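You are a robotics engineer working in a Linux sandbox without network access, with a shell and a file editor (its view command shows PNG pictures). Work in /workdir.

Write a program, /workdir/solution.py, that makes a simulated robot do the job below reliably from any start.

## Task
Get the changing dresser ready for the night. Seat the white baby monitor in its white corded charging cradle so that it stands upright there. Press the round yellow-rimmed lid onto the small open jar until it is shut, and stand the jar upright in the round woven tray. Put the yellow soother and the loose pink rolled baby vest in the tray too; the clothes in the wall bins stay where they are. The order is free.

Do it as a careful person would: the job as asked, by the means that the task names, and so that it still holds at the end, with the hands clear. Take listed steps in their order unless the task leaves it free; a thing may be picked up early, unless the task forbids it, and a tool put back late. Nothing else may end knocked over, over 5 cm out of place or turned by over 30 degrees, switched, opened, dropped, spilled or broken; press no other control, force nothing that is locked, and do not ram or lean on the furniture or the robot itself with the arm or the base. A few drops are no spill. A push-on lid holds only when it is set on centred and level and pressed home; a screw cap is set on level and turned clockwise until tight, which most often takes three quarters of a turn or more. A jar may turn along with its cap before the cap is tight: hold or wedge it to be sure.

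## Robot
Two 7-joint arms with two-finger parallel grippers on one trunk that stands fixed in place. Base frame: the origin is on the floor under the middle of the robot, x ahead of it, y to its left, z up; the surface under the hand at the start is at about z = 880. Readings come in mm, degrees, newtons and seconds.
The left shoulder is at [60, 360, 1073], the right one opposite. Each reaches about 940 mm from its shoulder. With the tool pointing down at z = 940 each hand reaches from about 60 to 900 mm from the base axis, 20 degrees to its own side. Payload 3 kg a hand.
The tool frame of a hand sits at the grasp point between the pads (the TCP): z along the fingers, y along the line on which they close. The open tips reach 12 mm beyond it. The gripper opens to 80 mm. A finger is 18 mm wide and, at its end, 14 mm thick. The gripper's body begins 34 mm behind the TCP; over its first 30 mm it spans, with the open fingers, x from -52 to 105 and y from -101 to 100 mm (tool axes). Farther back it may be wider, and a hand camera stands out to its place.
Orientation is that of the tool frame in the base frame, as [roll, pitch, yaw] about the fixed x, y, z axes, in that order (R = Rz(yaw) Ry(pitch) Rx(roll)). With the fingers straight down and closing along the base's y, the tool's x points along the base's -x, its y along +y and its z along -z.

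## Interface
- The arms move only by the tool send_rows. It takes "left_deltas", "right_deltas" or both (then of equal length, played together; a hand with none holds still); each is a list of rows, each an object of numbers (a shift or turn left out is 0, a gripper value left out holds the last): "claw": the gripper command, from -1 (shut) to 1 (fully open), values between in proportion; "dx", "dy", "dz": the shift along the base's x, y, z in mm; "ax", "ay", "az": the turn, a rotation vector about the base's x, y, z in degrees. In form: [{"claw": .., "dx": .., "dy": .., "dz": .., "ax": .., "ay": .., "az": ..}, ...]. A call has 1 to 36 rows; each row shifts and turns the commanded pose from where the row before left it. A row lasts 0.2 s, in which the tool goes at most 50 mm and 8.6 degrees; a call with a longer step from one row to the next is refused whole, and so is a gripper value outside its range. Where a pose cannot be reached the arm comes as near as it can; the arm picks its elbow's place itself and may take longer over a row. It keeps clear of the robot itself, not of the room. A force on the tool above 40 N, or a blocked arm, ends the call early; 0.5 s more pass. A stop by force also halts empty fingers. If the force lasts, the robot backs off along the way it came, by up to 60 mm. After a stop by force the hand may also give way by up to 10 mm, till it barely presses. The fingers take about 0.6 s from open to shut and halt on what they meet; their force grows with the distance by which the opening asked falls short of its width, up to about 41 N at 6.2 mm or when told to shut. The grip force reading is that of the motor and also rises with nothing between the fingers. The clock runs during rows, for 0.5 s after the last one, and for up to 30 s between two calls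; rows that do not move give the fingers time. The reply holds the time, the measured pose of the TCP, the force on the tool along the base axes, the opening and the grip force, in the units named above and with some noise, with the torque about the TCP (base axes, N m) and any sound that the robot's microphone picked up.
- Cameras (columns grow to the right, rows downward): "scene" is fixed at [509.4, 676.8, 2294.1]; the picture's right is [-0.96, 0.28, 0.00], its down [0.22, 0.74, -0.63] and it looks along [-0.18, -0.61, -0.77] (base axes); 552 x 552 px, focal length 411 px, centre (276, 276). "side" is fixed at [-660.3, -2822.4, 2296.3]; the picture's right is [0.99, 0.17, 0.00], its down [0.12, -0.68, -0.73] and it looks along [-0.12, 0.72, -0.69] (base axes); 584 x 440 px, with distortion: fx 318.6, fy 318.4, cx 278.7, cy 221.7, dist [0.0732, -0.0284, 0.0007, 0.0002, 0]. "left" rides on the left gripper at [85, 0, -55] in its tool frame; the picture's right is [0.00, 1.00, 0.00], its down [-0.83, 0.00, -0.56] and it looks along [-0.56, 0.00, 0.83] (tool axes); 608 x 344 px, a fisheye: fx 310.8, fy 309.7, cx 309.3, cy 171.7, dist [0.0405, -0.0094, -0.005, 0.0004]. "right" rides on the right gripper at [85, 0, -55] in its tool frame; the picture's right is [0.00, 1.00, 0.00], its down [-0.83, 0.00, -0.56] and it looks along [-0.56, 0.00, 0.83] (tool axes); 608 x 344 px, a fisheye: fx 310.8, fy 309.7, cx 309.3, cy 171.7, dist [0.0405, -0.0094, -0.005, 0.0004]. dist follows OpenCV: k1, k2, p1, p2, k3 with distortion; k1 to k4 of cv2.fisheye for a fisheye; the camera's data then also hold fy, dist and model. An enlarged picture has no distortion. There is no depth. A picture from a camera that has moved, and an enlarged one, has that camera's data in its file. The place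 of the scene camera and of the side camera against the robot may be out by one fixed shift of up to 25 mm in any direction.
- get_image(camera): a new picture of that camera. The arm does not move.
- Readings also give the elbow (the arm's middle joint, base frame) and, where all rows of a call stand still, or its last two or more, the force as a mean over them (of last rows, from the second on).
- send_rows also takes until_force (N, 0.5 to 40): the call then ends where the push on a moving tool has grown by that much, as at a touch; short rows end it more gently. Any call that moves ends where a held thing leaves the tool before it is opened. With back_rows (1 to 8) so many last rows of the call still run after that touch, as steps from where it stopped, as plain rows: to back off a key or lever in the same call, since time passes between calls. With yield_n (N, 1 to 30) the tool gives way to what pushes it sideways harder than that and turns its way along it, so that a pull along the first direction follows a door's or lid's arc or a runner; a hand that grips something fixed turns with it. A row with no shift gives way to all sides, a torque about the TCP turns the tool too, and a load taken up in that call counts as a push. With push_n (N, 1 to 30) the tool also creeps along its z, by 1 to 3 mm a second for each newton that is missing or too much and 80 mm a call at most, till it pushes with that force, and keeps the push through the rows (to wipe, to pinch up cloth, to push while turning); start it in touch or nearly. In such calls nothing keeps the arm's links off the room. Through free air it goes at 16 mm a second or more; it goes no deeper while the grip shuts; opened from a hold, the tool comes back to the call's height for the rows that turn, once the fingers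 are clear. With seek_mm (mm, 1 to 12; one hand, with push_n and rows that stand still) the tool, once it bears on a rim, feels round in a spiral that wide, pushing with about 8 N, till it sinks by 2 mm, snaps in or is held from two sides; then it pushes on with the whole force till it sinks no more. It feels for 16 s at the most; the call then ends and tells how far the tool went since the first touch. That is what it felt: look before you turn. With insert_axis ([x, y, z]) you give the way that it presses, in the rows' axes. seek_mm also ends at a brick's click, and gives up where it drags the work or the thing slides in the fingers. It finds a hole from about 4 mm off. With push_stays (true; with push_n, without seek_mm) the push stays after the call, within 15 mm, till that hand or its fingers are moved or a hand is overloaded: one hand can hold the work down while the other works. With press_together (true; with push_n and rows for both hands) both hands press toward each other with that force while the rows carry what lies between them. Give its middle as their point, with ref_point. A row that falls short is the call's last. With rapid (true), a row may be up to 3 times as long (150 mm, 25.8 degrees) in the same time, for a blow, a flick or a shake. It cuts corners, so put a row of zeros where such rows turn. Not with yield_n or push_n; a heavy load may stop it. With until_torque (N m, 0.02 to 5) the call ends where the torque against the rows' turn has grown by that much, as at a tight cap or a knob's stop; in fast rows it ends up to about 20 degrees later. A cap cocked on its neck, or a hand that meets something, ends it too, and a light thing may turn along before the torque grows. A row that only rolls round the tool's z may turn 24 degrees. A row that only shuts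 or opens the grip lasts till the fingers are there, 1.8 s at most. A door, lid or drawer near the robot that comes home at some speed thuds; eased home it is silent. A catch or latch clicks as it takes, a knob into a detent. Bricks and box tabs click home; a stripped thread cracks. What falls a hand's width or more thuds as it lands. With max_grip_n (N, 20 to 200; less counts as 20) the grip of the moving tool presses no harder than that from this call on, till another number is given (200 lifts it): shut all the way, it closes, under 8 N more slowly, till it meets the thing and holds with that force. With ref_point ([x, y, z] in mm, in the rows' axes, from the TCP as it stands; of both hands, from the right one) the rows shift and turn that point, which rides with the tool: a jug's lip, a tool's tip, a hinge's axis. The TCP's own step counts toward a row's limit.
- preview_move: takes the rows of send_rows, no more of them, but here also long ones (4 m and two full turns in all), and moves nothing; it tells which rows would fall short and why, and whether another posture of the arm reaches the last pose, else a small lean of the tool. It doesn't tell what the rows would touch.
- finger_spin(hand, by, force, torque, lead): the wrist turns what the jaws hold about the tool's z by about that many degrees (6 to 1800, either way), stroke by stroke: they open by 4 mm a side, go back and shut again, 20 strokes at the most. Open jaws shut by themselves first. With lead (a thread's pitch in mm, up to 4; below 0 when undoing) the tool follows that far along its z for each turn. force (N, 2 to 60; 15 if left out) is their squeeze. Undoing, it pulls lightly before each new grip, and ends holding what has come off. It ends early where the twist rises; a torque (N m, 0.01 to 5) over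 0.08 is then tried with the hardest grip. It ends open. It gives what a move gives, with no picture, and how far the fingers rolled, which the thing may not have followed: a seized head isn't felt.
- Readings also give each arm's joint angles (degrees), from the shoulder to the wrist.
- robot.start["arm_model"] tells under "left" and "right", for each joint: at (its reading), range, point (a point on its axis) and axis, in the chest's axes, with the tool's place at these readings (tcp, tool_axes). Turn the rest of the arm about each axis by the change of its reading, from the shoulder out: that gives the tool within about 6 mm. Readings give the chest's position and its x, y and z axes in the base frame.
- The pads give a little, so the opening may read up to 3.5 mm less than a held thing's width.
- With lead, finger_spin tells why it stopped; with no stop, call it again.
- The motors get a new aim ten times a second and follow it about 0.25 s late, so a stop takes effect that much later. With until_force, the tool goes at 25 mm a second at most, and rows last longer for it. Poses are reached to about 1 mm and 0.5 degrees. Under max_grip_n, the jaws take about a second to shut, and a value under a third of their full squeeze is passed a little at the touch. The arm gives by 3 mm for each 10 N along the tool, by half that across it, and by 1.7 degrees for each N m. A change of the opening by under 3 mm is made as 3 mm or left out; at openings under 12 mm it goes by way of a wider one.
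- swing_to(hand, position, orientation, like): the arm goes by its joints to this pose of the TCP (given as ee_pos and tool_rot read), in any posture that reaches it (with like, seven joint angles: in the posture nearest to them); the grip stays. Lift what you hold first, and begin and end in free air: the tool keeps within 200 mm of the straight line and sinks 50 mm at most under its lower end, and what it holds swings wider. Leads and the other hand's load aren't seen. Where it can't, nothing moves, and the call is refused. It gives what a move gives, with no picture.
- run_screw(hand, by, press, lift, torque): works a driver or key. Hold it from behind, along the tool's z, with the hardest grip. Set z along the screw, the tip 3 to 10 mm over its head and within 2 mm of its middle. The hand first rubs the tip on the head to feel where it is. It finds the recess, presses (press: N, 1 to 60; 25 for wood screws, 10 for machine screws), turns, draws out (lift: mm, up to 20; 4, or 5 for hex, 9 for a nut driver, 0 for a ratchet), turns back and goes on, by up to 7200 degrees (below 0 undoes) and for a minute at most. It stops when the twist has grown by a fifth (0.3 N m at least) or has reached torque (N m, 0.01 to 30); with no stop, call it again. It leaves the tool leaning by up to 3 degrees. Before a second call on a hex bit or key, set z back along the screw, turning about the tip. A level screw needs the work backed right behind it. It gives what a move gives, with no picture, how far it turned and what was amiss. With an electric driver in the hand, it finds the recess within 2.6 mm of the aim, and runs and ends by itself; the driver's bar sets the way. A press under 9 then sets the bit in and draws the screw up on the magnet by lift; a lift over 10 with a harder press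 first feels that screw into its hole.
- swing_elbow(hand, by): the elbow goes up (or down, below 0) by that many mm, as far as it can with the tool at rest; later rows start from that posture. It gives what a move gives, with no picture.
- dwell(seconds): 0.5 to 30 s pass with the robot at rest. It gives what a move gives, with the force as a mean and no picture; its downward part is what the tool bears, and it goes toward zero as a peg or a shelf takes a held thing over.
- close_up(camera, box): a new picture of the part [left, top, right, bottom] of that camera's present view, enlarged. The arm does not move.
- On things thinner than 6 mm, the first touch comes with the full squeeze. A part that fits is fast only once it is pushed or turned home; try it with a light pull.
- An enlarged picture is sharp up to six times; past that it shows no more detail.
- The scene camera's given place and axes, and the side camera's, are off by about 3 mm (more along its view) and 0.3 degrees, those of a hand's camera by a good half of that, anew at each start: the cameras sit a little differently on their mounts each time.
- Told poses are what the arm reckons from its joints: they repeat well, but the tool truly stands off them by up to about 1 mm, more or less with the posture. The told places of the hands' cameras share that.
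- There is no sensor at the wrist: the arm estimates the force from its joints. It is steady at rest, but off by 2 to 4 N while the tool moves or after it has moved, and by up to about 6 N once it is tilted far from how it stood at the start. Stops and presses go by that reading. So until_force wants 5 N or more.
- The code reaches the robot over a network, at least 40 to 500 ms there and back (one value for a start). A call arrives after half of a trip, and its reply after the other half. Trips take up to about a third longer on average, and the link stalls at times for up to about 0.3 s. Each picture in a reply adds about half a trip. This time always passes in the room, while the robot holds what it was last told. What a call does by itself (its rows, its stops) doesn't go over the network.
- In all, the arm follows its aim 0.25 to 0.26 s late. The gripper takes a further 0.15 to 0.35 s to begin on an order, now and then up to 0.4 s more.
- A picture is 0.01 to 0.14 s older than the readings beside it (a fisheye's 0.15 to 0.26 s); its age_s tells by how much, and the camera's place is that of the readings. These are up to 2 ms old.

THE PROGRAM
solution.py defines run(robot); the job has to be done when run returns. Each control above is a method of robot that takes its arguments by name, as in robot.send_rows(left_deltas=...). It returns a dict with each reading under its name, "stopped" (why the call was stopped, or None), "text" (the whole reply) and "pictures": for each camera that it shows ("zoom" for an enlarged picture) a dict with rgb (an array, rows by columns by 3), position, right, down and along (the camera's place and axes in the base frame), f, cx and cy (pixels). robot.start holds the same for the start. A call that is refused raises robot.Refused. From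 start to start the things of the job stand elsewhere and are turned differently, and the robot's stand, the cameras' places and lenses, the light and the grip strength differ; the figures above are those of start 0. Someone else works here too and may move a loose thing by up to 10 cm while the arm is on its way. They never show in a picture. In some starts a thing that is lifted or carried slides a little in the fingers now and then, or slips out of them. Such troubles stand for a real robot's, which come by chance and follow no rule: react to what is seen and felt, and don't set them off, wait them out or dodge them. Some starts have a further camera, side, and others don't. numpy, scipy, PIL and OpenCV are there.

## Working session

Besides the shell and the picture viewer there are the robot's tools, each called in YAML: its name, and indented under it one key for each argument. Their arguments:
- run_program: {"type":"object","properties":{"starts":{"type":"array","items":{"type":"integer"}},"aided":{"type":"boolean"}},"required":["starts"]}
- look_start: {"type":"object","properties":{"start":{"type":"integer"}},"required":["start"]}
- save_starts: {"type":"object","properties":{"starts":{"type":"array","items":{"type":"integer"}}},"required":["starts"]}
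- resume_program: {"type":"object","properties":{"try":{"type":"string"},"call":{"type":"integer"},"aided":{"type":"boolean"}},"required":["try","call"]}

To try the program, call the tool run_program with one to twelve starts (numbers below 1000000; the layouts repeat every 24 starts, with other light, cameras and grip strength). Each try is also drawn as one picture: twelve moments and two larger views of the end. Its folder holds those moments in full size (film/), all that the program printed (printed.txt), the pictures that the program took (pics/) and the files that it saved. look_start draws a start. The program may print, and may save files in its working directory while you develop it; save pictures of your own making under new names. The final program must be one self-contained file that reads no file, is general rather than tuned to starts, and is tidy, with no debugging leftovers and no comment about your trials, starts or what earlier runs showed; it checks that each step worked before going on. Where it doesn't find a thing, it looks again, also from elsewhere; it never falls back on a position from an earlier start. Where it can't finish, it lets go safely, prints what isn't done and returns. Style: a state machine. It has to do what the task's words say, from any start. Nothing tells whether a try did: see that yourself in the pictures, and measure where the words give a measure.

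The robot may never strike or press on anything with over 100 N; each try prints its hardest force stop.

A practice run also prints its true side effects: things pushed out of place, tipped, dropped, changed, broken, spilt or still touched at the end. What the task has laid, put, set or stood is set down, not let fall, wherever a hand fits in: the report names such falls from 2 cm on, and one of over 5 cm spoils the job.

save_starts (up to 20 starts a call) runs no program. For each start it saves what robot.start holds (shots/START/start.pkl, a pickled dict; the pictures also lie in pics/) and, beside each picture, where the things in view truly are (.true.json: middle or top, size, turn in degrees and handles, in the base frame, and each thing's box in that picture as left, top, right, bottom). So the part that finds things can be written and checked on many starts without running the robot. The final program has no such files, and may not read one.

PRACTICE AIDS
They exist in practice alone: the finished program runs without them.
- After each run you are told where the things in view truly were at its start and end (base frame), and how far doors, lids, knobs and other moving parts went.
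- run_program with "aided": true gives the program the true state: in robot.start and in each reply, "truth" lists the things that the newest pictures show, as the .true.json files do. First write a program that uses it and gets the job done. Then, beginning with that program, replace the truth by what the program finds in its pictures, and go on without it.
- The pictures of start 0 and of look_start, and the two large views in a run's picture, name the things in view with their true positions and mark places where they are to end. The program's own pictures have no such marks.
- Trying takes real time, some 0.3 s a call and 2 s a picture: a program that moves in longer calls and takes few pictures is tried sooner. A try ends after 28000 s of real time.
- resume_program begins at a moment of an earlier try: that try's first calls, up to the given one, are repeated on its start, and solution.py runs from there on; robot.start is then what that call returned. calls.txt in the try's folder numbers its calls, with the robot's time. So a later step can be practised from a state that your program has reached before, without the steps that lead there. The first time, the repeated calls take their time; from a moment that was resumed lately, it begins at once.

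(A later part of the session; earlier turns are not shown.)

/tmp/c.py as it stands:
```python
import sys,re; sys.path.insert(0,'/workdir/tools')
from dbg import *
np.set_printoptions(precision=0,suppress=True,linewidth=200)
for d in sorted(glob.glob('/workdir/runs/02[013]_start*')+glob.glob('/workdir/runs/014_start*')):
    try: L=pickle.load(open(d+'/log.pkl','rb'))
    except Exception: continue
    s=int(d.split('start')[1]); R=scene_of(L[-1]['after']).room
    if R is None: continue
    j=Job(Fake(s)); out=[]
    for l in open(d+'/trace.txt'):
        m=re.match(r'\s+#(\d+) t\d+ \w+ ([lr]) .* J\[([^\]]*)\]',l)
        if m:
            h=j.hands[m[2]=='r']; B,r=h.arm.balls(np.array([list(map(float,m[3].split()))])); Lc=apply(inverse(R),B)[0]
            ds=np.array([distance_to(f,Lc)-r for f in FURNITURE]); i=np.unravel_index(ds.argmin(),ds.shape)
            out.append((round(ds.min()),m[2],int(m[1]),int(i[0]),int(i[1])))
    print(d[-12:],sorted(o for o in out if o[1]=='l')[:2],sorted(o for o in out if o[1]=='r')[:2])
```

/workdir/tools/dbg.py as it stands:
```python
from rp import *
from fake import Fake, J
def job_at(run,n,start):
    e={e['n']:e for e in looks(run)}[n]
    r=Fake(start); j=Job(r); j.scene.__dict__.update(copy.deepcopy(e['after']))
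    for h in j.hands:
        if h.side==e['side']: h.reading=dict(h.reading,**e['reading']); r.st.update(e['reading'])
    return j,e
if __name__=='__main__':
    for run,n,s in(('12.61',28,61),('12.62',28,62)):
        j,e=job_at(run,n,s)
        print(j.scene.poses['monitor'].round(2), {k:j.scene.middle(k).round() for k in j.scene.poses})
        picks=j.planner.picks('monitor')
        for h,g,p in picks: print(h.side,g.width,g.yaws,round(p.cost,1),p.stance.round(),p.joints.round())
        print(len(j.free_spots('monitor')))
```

run_program:
  starts: [319,330,332,334,335,337,339,344,345,346,351,353]
  aided: true

```text
start 319: the program ran to its end; ended at 229 s after 169 calls; force stops 0; side effects: none; picture: runs/028_start319/film.png
truly, at the start (base frame, mm): baby monitor middle [511.0, -67.0, 951.0], turned 49.0 degrees; monitor cradle seat top [667.0, 124.0, 908.0], turned -92.0 degrees; shaver charger middle [-1760.0, -2336.0, 875.0], turned 88.0 degrees; clay mask jar middle [302.0, 233.0, 905.0], turned -83.0 degrees; seagrass tray middle [601.0, -373.0, 904.0], turned 114.0 degrees; soother middle [311.0, -107.0, 895.0], turned -73.0 degrees; rolled baby vest middle [264.0, -284.0, 902.0], turned -95.0 degrees; week rack monday bin middle [708.0, 29.0, 1194.0], turned to -0.0 degrees (shut 0.0, open 48.0); week rack wednesday bin middle [699.0, -235.0, 1194.0], turned to -0.0 degrees (shut 0.0, open 48.0); rolled baby leggings middle [725.0, 1.0, 1178.0], turned -92.0 degrees; week rack thursday bin middle [695.0, -367.0, 1194.0], turned to -0.0 degrees (shut 0.0, open 48.0); rolled baby leggings middle [717.0, -263.0, 1178.0], turned -92.0 degrees; rolled baby vest middle [714.0, -340.0, 1178.0], turned -92.0 degrees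; rolled baby vest middle [718.0, -208.0, 1178.0], turned -92.0 degrees; rolled baby leggings middle [712.0, -395.0, 1178.0], turned -92.0 degrees; week rack tuesday bin middle [704.0, -103.0, 1194.0], turned to -0.0 degrees (shut 0.0, open 48.0)
truly, at the end (base frame, mm): baby monitor middle [665.0, 124.0, 979.0], turned -92.0 degrees; monitor cradle seat top [667.0, 124.0, 908.0], turned -92.0 degrees; shaver charger middle [-1760.0, -2336.0, 875.0], turned 88.0 degrees; clay mask jar middle [544.0, -318.0, 911.0], turned -162.0 degrees; seagrass tray middle [601.0, -373.0, 904.0], turned 114.0 degrees; soother middle [569.0, -446.0, 901.0], turned -53.0 degrees; rolled baby vest middle [626.0, -346.0, 908.0], turned 143.0 degrees; rolled used nappy middle [319.0, -684.0, 905.0], turned 28.0 degrees; rolled used nappy middle [409.0, -687.0, 905.0], turned -2.0 degrees; lid middle [544.0, -318.0, 934.0], turned -84.0 degrees; week rack friday bin middle [690.0, -499.0, 1194.0], turned to -0.0 degrees (shut 0.0, open 48.0)
truly, parts that move: week rack monday bin turns from 0 (shut) to 48 (open) degrees: -0 at the start, -0 to -0 on the way, -0 at the end; week rack wednesday bin turns from 0 (shut) to 48 (open) degrees: -0 at the start, -0 to -0 on the way, -0 at the end; week rack thursday bin turns from 0 (shut) to 48 (open) degrees: -0 at the start, -0 to -0 on the way, -0 at the end; week rack tuesday bin turns from 0 (shut) to 48 (open) degrees: -0 at the start, -0 to -0 on the way, -0 at the end; week rack friday bin turns from 0 (shut) to 48 (open) degrees: -0 at the start, -0 to -0 on the way, -0 at the end; changing dresser nappy drawer slides from 0 (shut) to 340 (open) mm: 0 at the start, 0 to 0 on the way, 0 at the end; week rack saturday bin turns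 from 0 (shut) to 48 (open) degrees: -0 at the start, -0 to -0 on the way, -0 at the end; week rack sunday bin turns from 0 (shut) to 48 (open) degrees: -0 at the start, -0 to -0 on the way, -0 at the end
tries {} pics 62 cpu 28

start 330: the program ran to its end; ended at 248 s after 188 calls; force stops 0; side effects: none; picture: runs/028_start330/film.png
truly, at the start (base frame, mm): baby monitor middle [457.0, 197.0, 951.0], turned -33.0 degrees; monitor cradle seat top [685.0, 276.0, 908.0], turned -84.0 degrees; shaver charger middle [-1393.0, -2485.0, 875.0], turned 96.0 degrees; clay mask jar middle [418.0, 291.0, 905.0], turned 16.0 degrees; seagrass tray middle [710.0, -223.0, 904.0], turned 55.0 degrees; soother middle [394.0, 53.0, 895.0], turned 173.0 degrees; rolled baby vest middle [420.0, -247.0, 902.0], turned -35.0 degrees; week rack thursday bin middle [778.0, -207.0, 1194.0], turned to -0.0 degrees (shut 0.0, open 48.0); rolled baby leggings middle [799.0, -232.0, 1178.0], turned -84.0 degrees; week rack friday bin middle [792.0, -338.0, 1194.0], turned to -0.0 degrees (shut 0.0, open 48.0); week rack monday bin middle [739.0, 187.0, 1194.0], turned to -0.0 degrees (shut 0.0, open 48.0); week rack wednesday bin middle [765.0, -75.0, 1194.0], turned to -0.0 degrees (shut 0.0, open 48.0); rolled baby leggings middle [760.0, 162.0, 1178.0], turned -84.0 degrees; stacking rings middle [778.0, -327.0, 1447.0], turned -84.0 degrees; blue ring middle [778.0, -327.0, 1404.0], turned -84.0 degrees; rolled baby vest middle [767.0, 85.0, 1178.0], turned -84.0 degrees
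truly, at the end (base frame, mm): baby monitor middle [683.0, 278.0, 979.0], turned -85.0 degrees; monitor cradle seat top [685.0, 276.0, 908.0], turned -84.0 degrees; shaver charger middle [-1393.0, -2485.0, 875.0], turned 96.0 degrees; clay mask jar middle [630.0, -224.0, 911.0], turned -2.0 degrees; seagrass tray middle [710.0, -223.0, 904.0], turned 55.0 degrees; soother middle [709.0, -301.0, 901.0], turned -158.0 degrees; rolled baby vest middle [712.0, -224.0, 908.0], turned 87.0 degrees; rolled used nappy middle [448.0, -571.0, 905.0], turned 36.0 degrees; rolled used nappy middle [538.0, -562.0, 905.0], turned 6.0 degrees
truly, parts that move: week rack thursday bin turns from 0 (shut) to 48 (open) degrees: -0 at the start, -0 to -0 on the way, -0 at the end; week rack friday bin turns from 0 (shut) to 48 (open) degrees: -0 at the start, -0 to -0 on the way, -0 at the end; week rack monday bin turns from 0 (shut) to 48 (open) degrees: -0 at the start, -0 to -0 on the way, -0 at the end; week rack wednesday bin turns from 0 (shut) to 48 (open) degrees: -0 at the start, -0 to -0 on the way, -0 at the end; week rack tuesday bin turns from 0 (shut) to 48 (open) degrees: -0 at the start, -0 to -0 on the way, -0 at the end; changing dresser nappy drawer slides from 0 (shut) to 340 (open) mm: 0 at the start, 0 to 0 on the way, 0 at the end; changing dresser cream drawer slides from 0 (shut) to 340 (open) mm: 0 at the start, 0 to 0 on the way, 0 at the end; week rack saturday bin turns from 0 (shut) to 48 (open) degrees: -0 at the start, -0 to -0 on the way, -0 at the end
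CARRY: the soother slipped from the fingers
tries {'soother': 2} pics 67 cpu 39

start 332: the program ran to its end; ended at 330 s after 220 calls; force stops 0; side effects: none; picture: runs/028_start332/film.png
truly, at the start (base frame, mm): baby monitor middle [543.0, 224.0, 951.0], turned -118.0 degrees; monitor cradle seat top [664.0, 216.0, 908.0], turned -88.0 degrees; shaver charger middle [-1589.0, -2405.0, 875.0], turned 92.0 degrees; clay mask jar middle [313.0, 310.0, 905.0], turned 66.0 degrees; seagrass tray middle [622.0, -163.0, 904.0], turned 5.0 degrees; soother middle [499.0, 46.0, 895.0], turned -162.0 degrees; rolled baby vest middle [405.0, -249.0, 902.0], turned -135.0 degrees; week rack wednesday bin middle [721.0, -140.0, 1194.0], turned to -0.0 degrees (shut 0.0, open 48.0); rolled baby leggings middle [741.0, -167.0, 1178.0], turned -88.0 degrees; rolled baby vest middle [739.0, -112.0, 1178.0], turned -88.0 degrees; week rack thursday bin middle [726.0, -272.0, 1194.0], turned to -0.0 degrees (shut 0.0, open 48.0); rolled baby vest middle [743.0, -244.0, 1178.0], turned -88.0 degrees; week rack tuesday bin middle [717.0, -8.0, 1194.0], turned to -0.0 degrees (shut 0.0, open 48.0); rolled baby leggings middle [736.0, -35.0, 1178.0], turned -88.0 degrees; monitor cradle plug middle [779.0, 310.0, 1000.0], turned -88.0 degrees; rolled baby leggings middle [745.0, -299.0, 1178.0], turned -88.0 degrees
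truly, at the end (base frame, mm): baby monitor middle [664.0, 215.0, 979.0], turned -89.0 degrees; monitor cradle seat top [664.0, 216.0, 908.0], turned -88.0 degrees; shaver charger middle [-1589.0, -2405.0, 875.0], turned 92.0 degrees; clay mask jar middle [547.0, -194.0, 911.0], turned 25.0 degrees; seagrass tray middle [622.0, -163.0, 904.0], turned 5.0 degrees; soother middle [590.0, -90.0, 901.0], turned -140.0 degrees; rolled baby vest middle [644.0, -136.0, 908.0], turned -74.0 degrees; rolled used nappy middle [373.0, -615.0, 905.0], turned 32.0 degrees; rolled used nappy middle [463.0, -612.0, 905.0], turned 2.0 degrees
truly, parts that move: week rack wednesday bin turns from 0 (shut) to 48 (open) degrees: -0 at the start, -0 to -0 on the way, -0 at the end; week rack thursday bin turns from 0 (shut) to 48 (open) degrees: -0 at the start, -0 to -0 on the way, -0 at the end; week rack tuesday bin turns from 0 (shut) to 48 (open) degrees: -0 at the start, -0 to -0 on the way, -0 at the end; week rack monday bin turns from 0 (shut) to 48 (open) degrees: -0 at the start, -0 to -0 on the way, -0 at the end; changing dresser nappy drawer slides from 0 (shut) to 340 (open) mm: 0 at the start, 0 to 0 on the way, 0 at the end; week rack friday bin turns from 0 (shut) to 48 (open) degrees: -0 at the start, -0 to -0 on the way, -0 at the end
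CARRY: the monitor slipped from the fingers
APPROACH: the monitor has moved
CARRY: the monitor slipped from the fingers
tries {'monitor': 4, 'setbacks': 3} pics 74 cpu 36

start 334: the program ran to its end; ended at 225 s after 171 calls; force stops 0; side effects: none; picture: runs/028_start334/film.png
truly, at the start (base frame, mm): baby monitor middle [463.0, 199.0, 951.0], turned -80.0 degrees; monitor cradle seat top [674.0, 304.0, 908.0], turned -84.0 degrees; shaver charger middle [-1413.0, -2451.0, 875.0], turned 96.0 degrees; clay mask jar middle [508.0, 369.0, 905.0], turned 117.0 degrees; seagrass tray middle [667.0, -232.0, 904.0], turned -84.0 degrees; soother middle [317.0, 12.0, 895.0], turned -149.0 degrees; rolled baby vest middle [347.0, -238.0, 902.0], turned -109.0 degrees; week rack wednesday bin middle [753.0, -48.0, 1194.0], turned to -0.0 degrees (shut 0.0, open 48.0); week rack thursday bin middle [766.0, -179.0, 1194.0], turned to -0.0 degrees (shut 0.0, open 48.0); rolled baby leggings middle [774.0, -74.0, 1178.0], turned -84.0 degrees; rolled baby vest middle [768.0, -19.0, 1178.0], turned -84.0 degrees; week rack monday bin middle [728.0, 215.0, 1194.0], turned to -0.0 degrees (shut 0.0, open 48.0); week rack tuesday bin middle [740.0, 83.0, 1194.0], turned to -0.0 degrees (shut 0.0, open 48.0); rolled baby leggings middle [761.0, 58.0, 1178.0], turned -84.0 degrees; rolled baby leggings middle [748.0, 189.0, 1178.0], turned -84.0 degrees; rolled baby vest middle [794.0, -282.0, 1178.0], turned -84.0 degrees
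truly, at the end (base frame, mm): baby monitor middle [672.0, 305.0, 979.0], turned -84.0 degrees; monitor cradle seat top [674.0, 304.0, 908.0], turned -84.0 degrees; shaver charger middle [-1413.0, -2451.0, 875.0], turned 96.0 degrees; clay mask jar middle [586.0, -232.0, 911.0], turned 118.0 degrees; seagrass tray middle [667.0, -232.0, 904.0], turned -84.0 degrees; soother middle [636.0, -159.0, 901.0], turned -67.0 degrees; rolled baby vest middle [697.0, -259.0, 908.0], turned 71.0 degrees; rolled used nappy middle [435.0, -543.0, 905.0], turned 36.0 degrees; rolled used nappy middle [524.0, -534.0, 905.0], turned 6.0 degrees
truly, parts that move: week rack wednesday bin turns from 0 (shut) to 48 (open) degrees: -0 at the start, -0 to -0 on the way, -0 at the end; week rack thursday bin turns from 0 (shut) to 48 (open) degrees: -0 at the start, -0 to -0 on the way, -0 at the end; week rack monday bin turns from 0 (shut) to 48 (open) degrees: -0 at the start, -0 to -0 on the way, -0 at the end; week rack tuesday bin turns from 0 (shut) to 48 (open) degrees: -0 at the start, -0 to -0 on the way, -0 at the end; changing dresser nappy drawer slides from 0 (shut) to 340 (open) mm: 0 at the start, 0 to 0 on the way, 0 at the end; changing dresser cream drawer slides from 0 (shut) to 340 (open) mm: 0 at the start, 0 to 0 on the way, 0 at the end; week rack friday bin turns from 0 (shut) to 48 (open) degrees: -0 at the start, -0 to -0 on the way, -0 at the end; week rack saturday bin turns from 0 (shut) to 48 (open) degrees: -0 at the start, -0 to -0 on the way, -0 at the end
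tries {} pics 63 cpu 30

start 335: the program ran to its end; ended at 235 s after 176 calls; force stops 0; side effects: none; picture: runs/028_start335/film.png
truly, at the start (base frame, mm): baby monitor middle [355.0, 99.0, 951.0], turned -38.0 degrees; monitor cradle seat top [657.0, 285.0, 908.0], turned -83.0 degrees; shaver charger middle [-1360.0, -2522.0, 875.0], turned 97.0 degrees; clay mask jar middle [489.0, 384.0, 905.0], turned -140.0 degrees; seagrass tray middle [681.0, -144.0, 904.0], turned -47.0 degrees; soother middle [499.0, 187.0, 895.0], turned -155.0 degrees; rolled baby vest middle [412.0, -253.0, 902.0], turned -66.0 degrees; week rack wednesday bin middle [745.0, -65.0, 1194.0], turned to -0.0 degrees (shut 0.0, open 48.0); rolled baby vest middle [760.0, -36.0, 1178.0], turned -83.0 degrees; week rack thursday bin middle [761.0, -196.0, 1194.0], turned to -0.0 degrees (shut 0.0, open 48.0); rolled baby leggings middle [750.0, 41.0, 1178.0], turned -83.0 degrees; week rack tuesday bin middle [729.0, 66.0, 1194.0], turned to -0.0 degrees (shut 0.0, open 48.0); rolled baby leggings middle [782.0, -221.0, 1178.0], turned -83.0 degrees; week rack monday bin middle [713.0, 197.0, 1194.0], turned to -0.0 degrees (shut 0.0, open 48.0); rolled baby leggings middle [734.0, 172.0, 1178.0], turned -83.0 degrees; tissue box middle [739.0, -118.0, 1464.0], turned -83.0 degrees
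truly, at the end (base frame, mm): baby monitor middle [655.0, 283.0, 979.0], turned -83.0 degrees; monitor cradle seat top [657.0, 285.0, 908.0], turned -83.0 degrees; shaver charger middle [-1360.0, -2522.0, 875.0], turned 97.0 degrees; clay mask jar middle [607.0, -173.0, 911.0], turned -120.0 degrees; seagrass tray middle [681.0, -144.0, 904.0], turned -47.0 degrees; soother middle [625.0, -89.0, 901.0], turned -157.0 degrees; rolled baby vest middle [681.0, -143.0, 908.0], turned 94.0 degrees; rolled used nappy middle [439.0, -568.0, 905.0], turned 37.0 degrees; rolled used nappy middle [528.0, -557.0, 905.0], turned 7.0 degrees
truly, parts that move: week rack wednesday bin turns from 0 (shut) to 48 (open) degrees: -0 at the start, -0 to -0 on the way, -0 at the end; week rack thursday bin turns from 0 (shut) to 48 (open) degrees: -0 at the start, -0 to -0 on the way, -0 at the end; week rack tuesday bin turns from 0 (shut) to 48 (open) degrees: -0 at the start, -0 to -0 on the way, -0 at the end; week rack monday bin turns from 0 (shut) to 48 (open) degrees: -0 at the start, -0 to -0 on the way, -0 at the end; changing dresser nappy drawer slides from 0 (shut) to 340 (open) mm: 0 at the start, 0 to 0 on the way, 0 at the end; week rack friday bin turns from 0 (shut) to 48 (open) degrees: -0 at the start, -0 to -0 on the way, -0 at the end; changing dresser cream drawer slides from 0 (shut) to 340 (open) mm: 0 at the start, 0 to 0 on the way, 0 at the end; week rack saturday bin turns from 0 (shut) to 48 (open) degrees: -0 at the start, -0 to -0 on the way, -0 at the end
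tries {} pics 67 cpu 39

start 337: the program ran to its end; ended at 263 s after 201 calls; force stops 0; side effects: none; picture: runs/028_start337/film.png
truly, at the start (base frame, mm): baby monitor middle [627.0, -64.0, 951.0], turned 97.0 degrees; monitor cradle seat top [687.0, 220.0, 908.0], turned -90.0 degrees; shaver charger middle [-1677.0, -2300.0, 875.0], turned 90.0 degrees; clay mask jar middle [539.0, 85.0, 905.0], turned -87.0 degrees; seagrass tray middle [660.0, -339.0, 904.0], turned -43.0 degrees; soother middle [454.0, 21.0, 895.0], turned 143.0 degrees; rolled baby vest middle [342.0, -106.0, 902.0], turned 67.0 degrees; week rack thursday bin middle [728.0, -270.0, 1194.0], turned to -0.0 degrees (shut 0.0, open 48.0); rolled baby leggings middle [746.0, -298.0, 1178.0], turned -90.0 degrees; rolled baby vest middle [746.0, -243.0, 1178.0], turned -90.0 degrees; week rack friday bin middle [727.0, -402.0, 1194.0], turned to -0.0 degrees (shut 0.0, open 48.0); week rack wednesday bin middle [729.0, -138.0, 1194.0], turned to -0.0 degrees (shut 0.0, open 48.0); rolled baby vest middle [745.0, -375.0, 1178.0], turned -90.0 degrees; rolled baby leggings middle [747.0, -166.0, 1178.0], turned -90.0 degrees; week rack monday bin middle [731.0, 126.0, 1194.0], turned to -0.0 degrees (shut 0.0, open 48.0); rolled baby leggings middle [745.0, -430.0, 1178.0], turned -90.0 degrees
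truly, at the end (base frame, mm): baby monitor middle [687.0, 219.0, 979.0], turned -91.0 degrees; monitor cradle seat top [687.0, 220.0, 908.0], turned -90.0 degrees; shaver charger middle [-1677.0, -2300.0, 875.0], turned 90.0 degrees; clay mask jar middle [659.0, -338.0, 911.0], turned -107.0 degrees; seagrass tray middle [660.0, -339.0, 904.0], turned -43.0 degrees; soother middle [659.0, -416.0, 901.0], turned 102.0 degrees; rolled baby vest middle [587.0, -308.0, 908.0], turned 67.0 degrees; rolled used nappy middle [360.0, -597.0, 905.0], turned 30.0 degrees; rolled used nappy middle [450.0, -598.0, 905.0], turned 0.0 degrees
truly, parts that move: week rack thursday bin turns from 0 (shut) to 48 (open) degrees: -0 at the start, -0 to -0 on the way, -0 at the end; week rack friday bin turns from 0 (shut) to 48 (open) degrees: -0 at the start, -0 to -0 on the way, -0 at the end; week rack wednesday bin turns from 0 (shut) to 48 (open) degrees: -0 at the start, -0 to -0 on the way, -0 at the end; week rack monday bin turns from 0 (shut) to 48 (open) degrees: -0 at the start, -0 to -0 on the way, -0 at the end; week rack tuesday bin turns from 0 (shut) to 48 (open) degrees: -0 at the start, -0 to -0 on the way, -0 at the end; changing dresser nappy drawer slides from 0 (shut) to 340 (open) mm: 0 at the start, 0 to 0 on the way, 0 at the end; week rack saturday bin turns from 0 (shut) to 48 (open) degrees: -0 at the start, -0 to -0 on the way, -0 at the end; changing dresser cream drawer slides from 0 (shut) to 340 (open) mm: 0 at the start, 0 to 0 on the way, 0 at the end
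tries {'monitor': 2} pics 73 cpu 46

start 339: the program ran to its end; ended at 204 s after 156 calls; force stops 0; side effects: none; picture: runs/028_start339/film.png
truly, at the start (base frame, mm): baby monitor middle [483.0, 251.0, 951.0], turned -148.0 degrees; monitor cradle seat top [679.0, 181.0, 908.0], turned -93.0 degrees; shaver charger middle [-1776.0, -2251.0, 875.0], turned 87.0 degrees; clay mask jar middle [342.0, 230.0, 905.0], turned 73.0 degrees; seagrass tray middle [613.0, -188.0, 904.0], turned -166.0 degrees; soother middle [275.0, -191.0, 895.0], turned -148.0 degrees; rolled baby vest middle [301.0, -66.0, 902.0], turned -146.0 degrees; week rack thursday bin middle [701.0, -311.0, 1194.0], turned to -0.0 degrees (shut 0.0, open 48.0); week rack wednesday bin middle [707.0, -179.0, 1194.0], turned to -0.0 degrees (shut 0.0, open 48.0); rolled baby leggings middle [724.0, -207.0, 1178.0], turned -93.0 degrees; rolled baby vest middle [727.0, -152.0, 1178.0], turned -93.0 degrees; rolled baby leggings middle [730.0, -75.0, 1178.0], turned -93.0 degrees; week rack friday bin middle [696.0, -442.0, 1194.0], turned to -0.0 degrees (shut 0.0, open 48.0); week rack tuesday bin middle [713.0, -47.0, 1194.0], turned to -0.0 degrees (shut 0.0, open 48.0); week rack monday bin middle [719.0, 85.0, 1194.0], turned to -0.0 degrees (shut 0.0, open 48.0); rolled baby vest middle [733.0, -20.0, 1178.0], turned -93.0 degrees
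truly, at the end (base frame, mm): baby monitor middle [676.0, 182.0, 979.0], turned -97.0 degrees; monitor cradle seat top [679.0, 181.0, 908.0], turned -93.0 degrees; shaver charger middle [-1776.0, -2251.0, 875.0], turned 87.0 degrees; clay mask jar middle [539.0, -157.0, 911.0], turned 12.0 degrees; seagrass tray middle [613.0, -188.0, 904.0], turned -166.0 degrees; soother middle [609.0, -112.0, 901.0], turned -68.0 degrees; rolled baby vest middle [613.0, -191.0, 908.0], turned 132.0 degrees; rolled used nappy middle [322.0, -624.0, 905.0], turned 27.0 degrees; rolled used nappy middle [412.0, -628.0, 905.0], turned -3.0 degrees; week rack friday bin middle [696.0, -442.0, 1194.0], turned to -0.0 degrees (shut 0.0, open 48.0)
truly, parts that move: week rack thursday bin turns from 0 (shut) to 48 (open) degrees: -0 at the start, -0 to -0 on the way, -0 at the end; week rack wednesday bin turns from 0 (shut) to 48 (open) degrees: -0 at the start, -0 to -0 on the way, -0 at the end; week rack friday bin turns from 0 (shut) to 48 (open) degrees: -0 at the start, -0 to -0 on the way, -0 at the end; week rack tuesday bin turns from 0 (shut) to 48 (open) degrees: -0 at the start, -0 to -0 on the way, -0 at the end; week rack monday bin turns from 0 (shut) to 48 (open) degrees: -0 at the start, -0 to -0 on the way, -0 at the end; changing dresser nappy drawer slides from 0 (shut) to 340 (open) mm: 0 at the start, 0 to 0 on the way, 0 at the end
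tries {} pics 57 cpu 29

start 344: the program ran to its end; ended at 263 s after 190 calls; force stops 0; side effects: none; picture: runs/028_start344/film.png
truly, at the start (base frame, mm): baby monitor middle [564.0, 180.0, 951.0], turned -36.0 degrees; monitor cradle seat top [657.0, 276.0, 908.0], turned -85.0 degrees; shaver charger middle [-1454.0, -2460.0, 875.0], turned 95.0 degrees; clay mask jar middle [310.0, 336.0, 905.0], turned 65.0 degrees; seagrass tray middle [681.0, -281.0, 904.0], turned 40.0 degrees; soother middle [363.0, -165.0, 895.0], turned 153.0 degrees; rolled baby vest middle [377.0, -290.0, 902.0], turned 148.0 degrees; week rack monday bin middle [710.0, 186.0, 1194.0], turned to -0.0 degrees (shut 0.0, open 48.0); week rack wednesday bin middle [733.0, -77.0, 1194.0], turned to -0.0 degrees (shut 0.0, open 48.0); week rack tuesday bin middle [721.0, 55.0, 1194.0], turned to -0.0 degrees (shut 0.0, open 48.0); lid middle [320.0, 186.0, 885.0], turned 5.0 degrees; monitor cradle middle [657.0, 276.0, 910.0], turned -85.0 degrees; tissue box middle [725.0, -130.0, 1464.0], turned -85.0 degrees; monitor cradle plug middle [766.0, 376.0, 1000.0], turned -85.0 degrees; body lotion pump bottle middle [707.0, 70.0, 1468.0], turned -85.0 degrees; monitor cradle cord middle [733.0, 349.0, 904.0]
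truly, at the end (base frame, mm): baby monitor middle [658.0, 276.0, 979.0], turned -85.0 degrees; monitor cradle seat top [657.0, 276.0, 908.0], turned -85.0 degrees; shaver charger middle [-1454.0, -2460.0, 875.0], turned 95.0 degrees; clay mask jar middle [649.0, -353.0, 911.0], turned 65.0 degrees; seagrass tray middle [681.0, -281.0, 904.0], turned 40.0 degrees; soother middle [601.0, -280.0, 901.0], turned 155.0 degrees; rolled baby vest middle [679.0, -281.0, 908.0], turned -91.0 degrees; rolled used nappy middle [410.0, -569.0, 905.0], turned 35.0 degrees; rolled used nappy middle [500.0, -561.0, 905.0], turned 5.0 degrees
truly, parts that move: week rack monday bin turns from 0 (shut) to 48 (open) degrees: -0 at the start, -0 to -0 on the way, -0 at the end; week rack wednesday bin turns from 0 (shut) to 48 (open) degrees: -0 at the start, -0 to -0 on the way, -0 at the end; week rack tuesday bin turns from 0 (shut) to 48 (open) degrees: -0 at the start, -0 to -0 on the way, -0 at the end; changing dresser nappy drawer slides from 0 (shut) to 340 (open) mm: 0 at the start, 0 to 0 on the way, 0 at the end; changing dresser cream drawer slides from 0 (shut) to 340 (open) mm: 0 at the start, 0 to 0 on the way, 0 at the end; week rack saturday bin turns from 0 (shut) to 48 (open) degrees: -0 at the start, -0 to -0 on the way, -0 at the end; wipes warmer lid turns from 0 (shut) to 105 (open) degrees: -0 at the start, -0 to -0 on the way, -0 at the end
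tries {} pics 69 cpu 37

start 345: the program ran to its end; ended at 232 s after 162 calls; force stops 0; side effects: none; picture: runs/028_start345/film.png
truly, at the start (base frame, mm): baby monitor middle [610.0, 113.0, 951.0], turned -49.0 degrees; monitor cradle seat top [703.0, 295.0, 908.0], turned -84.0 degrees; shaver charger middle [-1364.0, -2475.0, 875.0], turned 96.0 degrees; clay mask jar middle [359.0, 101.0, 905.0], turned -26.0 degrees; seagrass tray middle [722.0, -202.0, 904.0], turned -58.0 degrees; soother middle [534.0, 73.0, 895.0], turned -39.0 degrees; rolled baby vest middle [413.0, -114.0, 902.0], turned -105.0 degrees; week rack monday bin middle [757.0, 206.0, 1194.0], turned to -0.0 degrees (shut 0.0, open 48.0); rolled baby leggings middle [778.0, 181.0, 1178.0], turned -84.0 degrees; week rack thursday bin middle [798.0, -188.0, 1194.0], turned to -0.0 degrees (shut 0.0, open 48.0); rolled baby vest middle [814.0, -158.0, 1178.0], turned -84.0 degrees; week rack wednesday bin middle [785.0, -56.0, 1194.0], turned to -0.0 degrees (shut 0.0, open 48.0); rolled baby leggings middle [819.0, -213.0, 1178.0], turned -84.0 degrees; rolled baby leggings middle [806.0, -82.0, 1178.0], turned -84.0 degrees; rolled baby vest middle [786.0, 104.0, 1178.0], turned -84.0 degrees; week rack tuesday bin middle [771.0, 75.0, 1194.0], turned to -0.0 degrees (shut 0.0, open 48.0)
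truly, at the end (base frame, mm): baby monitor middle [701.0, 296.0, 979.0], turned -85.0 degrees; monitor cradle seat top [703.0, 295.0, 908.0], turned -84.0 degrees; shaver charger middle [-1364.0, -2475.0, 875.0], turned 96.0 degrees; clay mask jar middle [691.0, -274.0, 911.0], turned -46.0 degrees; seagrass tray middle [722.0, -202.0, 904.0], turned -58.0 degrees; soother middle [665.0, -146.0, 901.0], turned -59.0 degrees; rolled baby vest middle [716.0, -204.0, 908.0], turned -85.0 degrees; rolled used nappy middle [470.0, -554.0, 905.0], turned 36.0 degrees
truly, parts that move: week rack monday bin turns from 0 (shut) to 48 (open) degrees: -0 at the start, -0 to -0 on the way, -0 at the end; week rack thursday bin turns from 0 (shut) to 48 (open) degrees: -0 at the start, -0 to -0 on the way, -0 at the end; week rack wednesday bin turns from 0 (shut) to 48 (open) degrees: -0 at the start, -0 to -0 on the way, -0 at the end; week rack tuesday bin turns from 0 (shut) to 48 (open) degrees: -0 at the start, -0 to -0 on the way, -0 at the end; changing dresser nappy drawer slides from 0 (shut) to 340 (open) mm: 0 at the start, 0 to 0 on the way, 0 at the end; week rack friday bin turns from 0 (shut) to 48 (open) degrees: -0 at the start, -0 to -0 on the way, -0 at the end; week rack saturday bin turns from 0 (shut) to 48 (open) degrees: -0 at the start, -0 to -0 on the way, -0 at the end; changing dresser cream drawer slides from 0 (shut) to 340 (open) mm: 0 at the start, 0 to 0 on the way, 0 at the end
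tries {} pics 59 cpu 33

start 346: the program ran to its end; ended at 233 s after 184 calls; force stops 0; side effects: none; picture: runs/028_start346/film.png
truly, at the start (base frame, mm): baby monitor middle [394.0, -161.0, 951.0], turned 178.0 degrees; monitor cradle seat top [648.0, 229.0, 908.0], turned -84.0 degrees; shaver charger middle [-1404.0, -2551.0, 875.0], turned 96.0 degrees; clay mask jar middle [479.0, 247.0, 905.0], turned 38.0 degrees; seagrass tray middle [639.0, -356.0, 904.0], turned -180.0 degrees; soother middle [500.0, 11.0, 895.0], turned 31.0 degrees; rolled baby vest middle [314.0, -218.0, 902.0], turned -89.0 degrees; week rack monday bin middle [703.0, 140.0, 1194.0], turned to -0.0 degrees (shut 0.0, open 48.0); rolled baby leggings middle [724.0, 115.0, 1178.0], turned -84.0 degrees; week rack tuesday bin middle [717.0, 9.0, 1194.0], turned to -0.0 degrees (shut 0.0, open 48.0); rolled baby vest middle [733.0, 38.0, 1178.0], turned -84.0 degrees; rolled baby leggings middle [739.0, -16.0, 1178.0], turned -84.0 degrees; week rack wednesday bin middle [732.0, -122.0, 1194.0], turned to -0.0 degrees (shut 0.0, open 48.0); lid middle [314.0, 132.0, 885.0], turned 6.0 degrees; rolled baby leggings middle [753.0, -148.0, 1178.0], turned -84.0 degrees; rolled baby vest middle [747.0, -93.0, 1178.0], turned -84.0 degrees
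truly, at the end (base frame, mm): baby monitor middle [645.0, 227.0, 979.0], turned -83.0 degrees; monitor cradle seat top [648.0, 229.0, 908.0], turned -84.0 degrees; shaver charger middle [-1404.0, -2551.0, 875.0], turned 96.0 degrees; clay mask jar middle [566.0, -326.0, 911.0], turned -2.0 degrees; seagrass tray middle [639.0, -356.0, 904.0], turned -180.0 degrees; soother middle [668.0, -330.0, 901.0], turned 70.0 degrees; rolled baby vest middle [639.0, -439.0, 908.0], turned 171.0 degrees; rolled used nappy middle [419.0, -621.0, 905.0], turned 36.0 degrees; rolled used nappy middle [509.0, -611.0, 905.0], turned 6.0 degrees; t-shirt on a hanger middle [462.0, 757.0, 1578.0], turned 6.0 degrees
truly, parts that move: week rack monday bin turns from 0 (shut) to 48 (open) degrees: -0 at the start, -0 to -0 on the way, -0 at the end; week rack tuesday bin turns from 0 (shut) to 48 (open) degrees: -0 at the start, -0 to -0 on the way, -0 at the end; week rack wednesday bin turns from 0 (shut) to 48 (open) degrees: -0 at the start, -0 to -0 on the way, -0 at the end; changing dresser nappy drawer slides from 0 (shut) to 340 (open) mm: 0 at the start, 0 to 0 on the way, 0 at the end; week rack saturday bin turns from 0 (shut) to 48 (open) degrees: -0 at the start, -0 to -0 on the way, -0 at the end; week rack sunday bin turns from 0 (shut) to 48 (open) degrees: -0 at the start, -0 to -0 on the way, -0 at the end; wipes warmer lid turns from 0 (shut) to 105 (open) degrees: -0 at the start, -0 to -0 on the way, -0 at the end; changing dresser cream drawer slides from 0 (shut) to 340 (open) mm: 0 at the start, 0 to 0 on the way, 0 at the end
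tries {} pics 70 cpu 34

start 351: the program ran to its end; ended at 176 s after 139 calls; force stops 0; side effects: none; picture: runs/028_start351/film.png
truly, at the start (base frame, mm): baby monitor middle [346.0, 290.0, 951.0], turned 64.0 degrees; monitor cradle seat top [641.0, 208.0, 908.0], turned -87.0 degrees; shaver charger middle [-1566.0, -2451.0, 875.0], turned 93.0 degrees; clay mask jar middle [510.0, 74.0, 905.0], turned 148.0 degrees; seagrass tray middle [569.0, -336.0, 904.0], turned -83.0 degrees; soother middle [394.0, -1.0, 895.0], turned 71.0 degrees; rolled baby vest middle [328.0, -318.0, 902.0], turned 7.0 degrees; week rack thursday bin middle [711.0, -279.0, 1194.0], turned to -0.0 degrees (shut 0.0, open 48.0); week rack monday bin middle [691.0, 117.0, 1194.0], turned to -0.0 degrees (shut 0.0, open 48.0); rolled baby leggings middle [731.0, -305.0, 1178.0], turned -87.0 degrees; week rack friday bin middle [718.0, -411.0, 1194.0], turned to -0.0 degrees (shut 0.0, open 48.0); week rack wednesday bin middle [705.0, -147.0, 1194.0], turned to -0.0 degrees (shut 0.0, open 48.0); rolled baby leggings middle [710.0, 90.0, 1178.0], turned -87.0 degrees; week rack tuesday bin middle [698.0, -15.0, 1194.0], turned to -0.0 degrees (shut 0.0, open 48.0); lid middle [302.0, 130.0, 885.0], turned 3.0 degrees; stacking rings middle [705.0, -399.0, 1447.0], turned -87.0 degrees
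truly, at the end (base frame, mm): baby monitor middle [638.0, 210.0, 979.0], turned -88.0 degrees; monitor cradle seat top [641.0, 208.0, 908.0], turned -87.0 degrees; shaver charger middle [-1566.0, -2451.0, 875.0], turned 93.0 degrees; clay mask jar middle [537.0, -365.0, 911.0], turned 168.0 degrees; seagrass tray middle [569.0, -336.0, 904.0], turned -83.0 degrees; soother middle [595.0, -308.0, 901.0], turned 29.0 degrees; rolled baby vest middle [328.0, -318.0, 902.0], turned 7.0 degrees; rolled used nappy middle [364.0, -627.0, 905.0], turned 33.0 degrees; rolled used nappy middle [454.0, -623.0, 905.0], turned 3.0 degrees; lid middle [537.0, -365.0, 934.0], turned 3.0 degrees
truly, parts that move: week rack thursday bin turns from 0 (shut) to 48 (open) degrees: -0 at the start, -0 to -0 on the way, -0 at the end; week rack monday bin turns from 0 (shut) to 48 (open) degrees: -0 at the start, -0 to -0 on the way, -0 at the end; week rack friday bin turns from 0 (shut) to 48 (open) degrees: -0 at the start, -0 to -0 on the way, -0 at the end; week rack wednesday bin turns from 0 (shut) to 48 (open) degrees: -0 at the start, -0 to -0 on the way, -0 at the end; week rack tuesday bin turns from 0 (shut) to 48 (open) degrees: -0 at the start, -0 to -0 on the way, -0 at the end; changing dresser nappy drawer slides from 0 (shut) to 340 (open) mm: 0 at the start, 0 to 0 on the way, 0 at the end; week rack saturday bin turns from 0 (shut) to 48 (open) degrees: -0 at the start, -0 to -0 on the way, -0 at the end; week rack sunday bin turns from 0 (shut) to 48 (open) degrees: -0 at the start, -0 to -0 on the way, -0 at the end
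Not done: the vest isn't in the tray
tries {'surveys': 3} pics 51 cpu 20

start 353: the program ran to its end; ended at 352 s after 252 calls; force stops 0; side effects: none; picture: runs/028_start353/film.png
truly, at the start (base frame, mm): baby monitor middle [689.0, 19.0, 951.0], turned 138.0 degrees; monitor cradle seat top [880.0, 197.0, 908.0], turned -95.0 degrees; shaver charger middle [-1691.0, -2112.0, 875.0], turned 85.0 degrees; clay mask jar middle [862.0, 315.0, 905.0], turned -32.0 degrees; seagrass tray middle [801.0, -343.0, 904.0], turned 151.0 degrees; soother middle [504.0, -40.0, 895.0], turned 98.0 degrees; rolled baby vest middle [526.0, -226.0, 902.0], turned 85.0 degrees; lid middle [533.0, 170.0, 885.0], turned -5.0 degrees; week rack thursday bin middle [879.0, -295.0, 1194.0], turned to -0.0 degrees (shut 0.0, open 48.0); week rack wednesday bin middle [891.0, -164.0, 1194.0], turned to -0.0 degrees (shut 0.0, open 48.0); week rack friday bin middle [866.0, -426.0, 1194.0], turned to -0.0 degrees (shut 0.0, open 48.0); week rack tuesday bin middle [903.0, -32.0, 1194.0], turned to -0.0 degrees (shut 0.0, open 48.0); rolled baby leggings middle [919.0, -61.0, 1178.0], turned -95.0 degrees; tissue box middle [873.0, -214.0, 1464.0], turned -95.0 degrees; stacking rings middle [855.0, -413.0, 1447.0], turned -95.0 degrees; blue ring middle [855.0, -413.0, 1404.0], turned -95.0 degrees
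truly, at the end (base frame, mm): baby monitor middle [877.0, 197.0, 979.0], turned -97.0 degrees; monitor cradle seat top [880.0, 197.0, 908.0], turned -95.0 degrees; shaver charger middle [-1691.0, -2112.0, 875.0], turned 85.0 degrees; clay mask jar middle [774.0, -275.0, 911.0], turned -23.0 degrees; seagrass tray middle [801.0, -343.0, 904.0], turned 151.0 degrees; soother middle [744.0, -399.0, 901.0], turned 119.0 degrees; rolled baby vest middle [798.0, -343.0, 908.0], turned 84.0 degrees; rolled used nappy middle [485.0, -589.0, 905.0], turned 25.0 degrees
truly, parts that move: week rack thursday bin turns from 0 (shut) to 48 (open) degrees: -0 at the start, -0 to -0 on the way, -0 at the end; week rack wednesday bin turns from 0 (shut) to 48 (open) degrees: -0 at the start, -0 to -0 on the way, -0 at the end; week rack friday bin turns from 0 (shut) to 48 (open) degrees: -0 at the start, -0 to -0 on the way, -0 at the end; week rack tuesday bin turns from 0 (shut) to 48 (open) degrees: -0 at the start, -0 to -0 on the way, -0 at the end; week rack monday bin turns from 0 (shut) to 48 (open) degrees: -0 at the start, -0 to -0 on the way, -0 at the end; changing dresser nappy drawer slides from 0 (shut) to 340 (open) mm: 0 at the start, 0 to 0 on the way, 0 at the end; week rack saturday bin turns from 0 (shut) to 48 (open) degrees: -0 at the start, -0 to -0 on the way, -0 at the end; week rack sunday bin turns from 0 (shut) to 48 (open) degrees: -0 at the start, -0 to -0 on the way, -0 at the end
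APPROACH: the soother has moved
tries {'soother': 2, 'monitor': 3} pics 88 cpu 51
```

```bash
cd /workdir; grep -c leant runs/028*/trace.txt | grep -v ":0"; sed -i "s#glob.glob('/workdir/runs/02\[013\]_start\*')+glob.glob('/workdir/runs/014_start\*')#glob.glob('/workdir/runs/'+sys.argv[1]+'_start*')#" /tmp/c.py; OMP_NUM_THREADS=1 python3 /tmp/c.py 028; grep -E "MOVE|vest" runs/028_start351/trace.txt | cut -c1-260 | head -8; grep -E "MOVE" runs/028_start351/trace.txt; tail -22 runs/028_start351/trace.txt | cut -c1-230
```

```text
028_start319 [(45, 'l', 34, 7, 6), (65, 'l', 30, 6, 6)] [(103, 'r', 125, 4, 6), (103, 'r', 126, 4, 6)]
028_start330 [(15, 'l', 30, 3, 6), (15, 'l', 31, 3, 6)] [(86, 'r', 140, 4, 5), (86, 'r', 141, 4, 5)]
028_start332 [(12, 'l', 74, 7, 6), (26, 'l', 72, 3, 6)] [(85, 'r', 104, 4, 5), (88, 'r', 132, 4, 5)]
028_start334 [(49, 'l', 165, 7, 6), (69, 'l', 158, 3, 6)] [(91, 'r', 90, 4, 5), (93, 'r', 63, 4, 5)]
028_start335 [(65, 'l', 60, 4, 5), (65, 'l', 64, 4, 5)] [(98, 'r', 29, 4, 5), (103, 'r', 31, 4, 5)]
028_start337 [(23, 'l', 194, 5, 6), (31, 'l', 190, 3, 6)] [(86, 'r', 88, 4, 5), (91, 'r', 90, 4, 5)]
028_start339 [(10, 'l', 30, 5, 6), (16, 'l', 28, 3, 6)] [(71, 'r', 110, 4, 5), (76, 'r', 112, 4, 5)]
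028_start344 [(16, 'l', 28, 5, 6), (18, 'l', 24, 3, 6)] [(64, 'r', 177, 4, 6), (64, 'r', 178, 4, 6)]
028_start345 [(22, 'l', 32, 5, 6), (27, 'l', 30, 3, 6)] [(90, 'r', 147, 4, 5), (90, 'r', 149, 4, 5)]
028_start346 [(175, 'l', 30, 7, 5), (175, 'l', 36, 12, 5)] [(46, 'r', 66, 4, 6), (46, 'r', 67, 4, 6)]
028_start351 [(32, 'l', 126, 5, 6), (33, 'l', 124, 3, 6)] [(104, 'r', 58, 4, 6), (104, 'r', 59, 4, 6)]
028_start353 [(104, 'l', 84, 3, 6), (106, 'l', 80, 3, 6)] [(78, 'r', 155, 4, 5), (80, 'r', 159, 4, 5)]
  #0 look l | cradle s0.90v1.0 @[638 209 896]y3 | tray s0.18v0.9 LOST | monito s0.13v1.0 LOST | jar s0.91v1.0 @[509 74 904]y-0 e[-1.4 -0.3] | lid s0.01v0.7 LOST | soothe s0.86v1.0 @[393 -1 882]y161 e[-1.3 0.3] | vest LOST
  #0 look r | cradle s0.95v0.8 | tray s0.95v1.0 @[567 -336 904]y-0 e[-2.5 -0.4] | monito s0.10v0.3 LOST | jar s0.92v1.0 e[-1.4 -0.3] | lid LOST | soothe s0.85v1.0 e[0.4 -0.8] | vest LOST
  #5 look l | cradle s0.93v1.0 | tray s0.72v1.0 e[-2.5 -0.4] | monito s0.89v0.7 @[344 290 936]y155 e[-1.8 0.4] | jar s0.94v1.0 e[-1.4 -0.3] | lid s0.91v1.0 @[299 131 885]y-0 e[-2.5 0.5] | soothe s0.86v1.0 e[-2.4 1.1] | vest s0.85v1.0 @[327 -313 902]y95 e[-0.9 
  MOVE lid left cost 1.6 w71 [299 131 893 15 -0] -> [509 74 936 -5 0]  cpu0.2
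  #33 look l | cradle s0.93v1.0 | tray s0.73v1.0 e[-2.5 -0.4] | monito s0.89v0.7 e[-1.8 0.5] | soothe s0.86v1.0 e[-0.6 0.1] | vest s0.88v1.0 e[-0.7 4.0] | shut j s0.80v1.0 e[-0.8 0.6]
  MOVE soother right cost 1.7 w16 [393 -1 901 86 15] -> [595 -308 907 46 15]  cpu1.5
  #64 look r | cradle s0.92v0.5 | tray s0.85v0.9 e[-2.5 -0.4] | monito s0.91v0.3 e[-1.8 0.5] | soothe s0.80v1.0 e[0.5 0.3] | vest s0.90v1.0 e[-1.1 1.5] | shut j s0.83v1.0 e[-0.8 0.6]
  MOVE shut jar right cost 1.6 w62 [509 75 910 15 -0] -> [538 -365 916 35 0]  cpu0.9
  MOVE lid left cost 1.6 w71 [299 131 893 15 -0] -> [509 74 936 -5 0]  cpu0.2
  MOVE soother right cost 1.7 w16 [393 -1 901 86 15] -> [595 -308 907 46 15]  cpu1.5
  MOVE shut jar right cost 1.6 w62 [509 75 910 15 -0] -> [538 -365 916 35 0]  cpu0.9
  MOVE monitor left cost 4.2 w34 [340 281 976 65 25] -> [638 219 1004 -87 25]  cpu0.3
RELEASE
  #125 t160 send_rows l n2 uf- [637.8 219.7 1003.7 -87.5 25.1] w68.0 g0.1 F[-0 -3 0] J[27 11 -19 117 36 53 -102] 
  #126 t162 send_rows l n6 uf- [637.0 240.7 1048.9 -87.5 25.1] w68.0 g0.0 F[-2 -2 0] J[25 8 -20 115 32 59 -100] 
  #127 look l | cradle s0.87v0.6 e[-2.7 1.7] | monito s0.81v0.6 e[-0.2 0.8]
SURVEY
  #129 t167 send_rows l n22 uf- [270.0 161.3 1220.7 2.6 -7.7] w80.0 g0.0 F[-1 -1 1] J[-3 -52 26 134 22 102 18] 
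  #130 look l | cradle s0.94v0.6 | tray s0.54v1.0 e[-1.3 -0.9] | monito s0.57v0.3 e[-0.2 0.8] | soothe s0.69v1.0 e[-0.1 -0.5] | vest s0.88v1.0 e[-0.7 0.3] | shut j s0.70v1.0 e[-0.3 -0.2]
  #131 t169 swing_elb l n0 uf- [270.1 160.8 1220.5 2.7 -7.8] w80.0 g0.0 F[-2 -0 2] J[22 -46 11 135 12 97 33] 
CHOOSE
SURVEY
  #133 t171 send_rows l n3 uf- [270.4 162.1 1220.1 2.7 -7.7] w80.0 g0.0 F[-1 0 0] J[22 -46 11 135 12 97 33] 
  #134 look l | cradle s0.94v0.6 | tray s0.55v1.0 e[-1.3 -0.9] | monito s0.51v0.3 e[-0.2 0.8] | soothe s0.77v0.9 e[-0.1 -0.5] | vest s0.87v1.0 e[-0.7 0.3] | shut j s0.70v1.0 e[-0.3 -0.2]
CHOOSE
SURVEY
  #136 t172 send_rows l n3 uf- [270.8 162.1 1219.9 2.7 -8.3] w80.0 g0.0 F[-2 -1 1] J[22 -45 11 135 12 97 33] 
  #137 look l | cradle s0.94v0.6 | tray s0.52v1.0 e[-1.3 -0.9] | monito s0.52v0.3 e[-0.2 0.8] | soothe s0.80v1.0 e[-0.1 -0.5] | vest s0.87v1.0 e[-0.7 0.3] | shut j s0.66v1.0 e[-0.3 -0.2]
CHOOSE
FINISH
  #139 t176 send_rows l n9 uf- [249.9 469.9 1229.1 0.5 -0.0] w80.0 g0.0 F[-0 0 1] J[15 -68 -20 141 -20 105 2] 
!! Not done: the vest isn't in the tray
camera errors ['[-0.7 -0.7 1.0]', '[-0.9 0.2 -1.2]']
!! tries {'surveys': 3} pics 51 cpu 20
```

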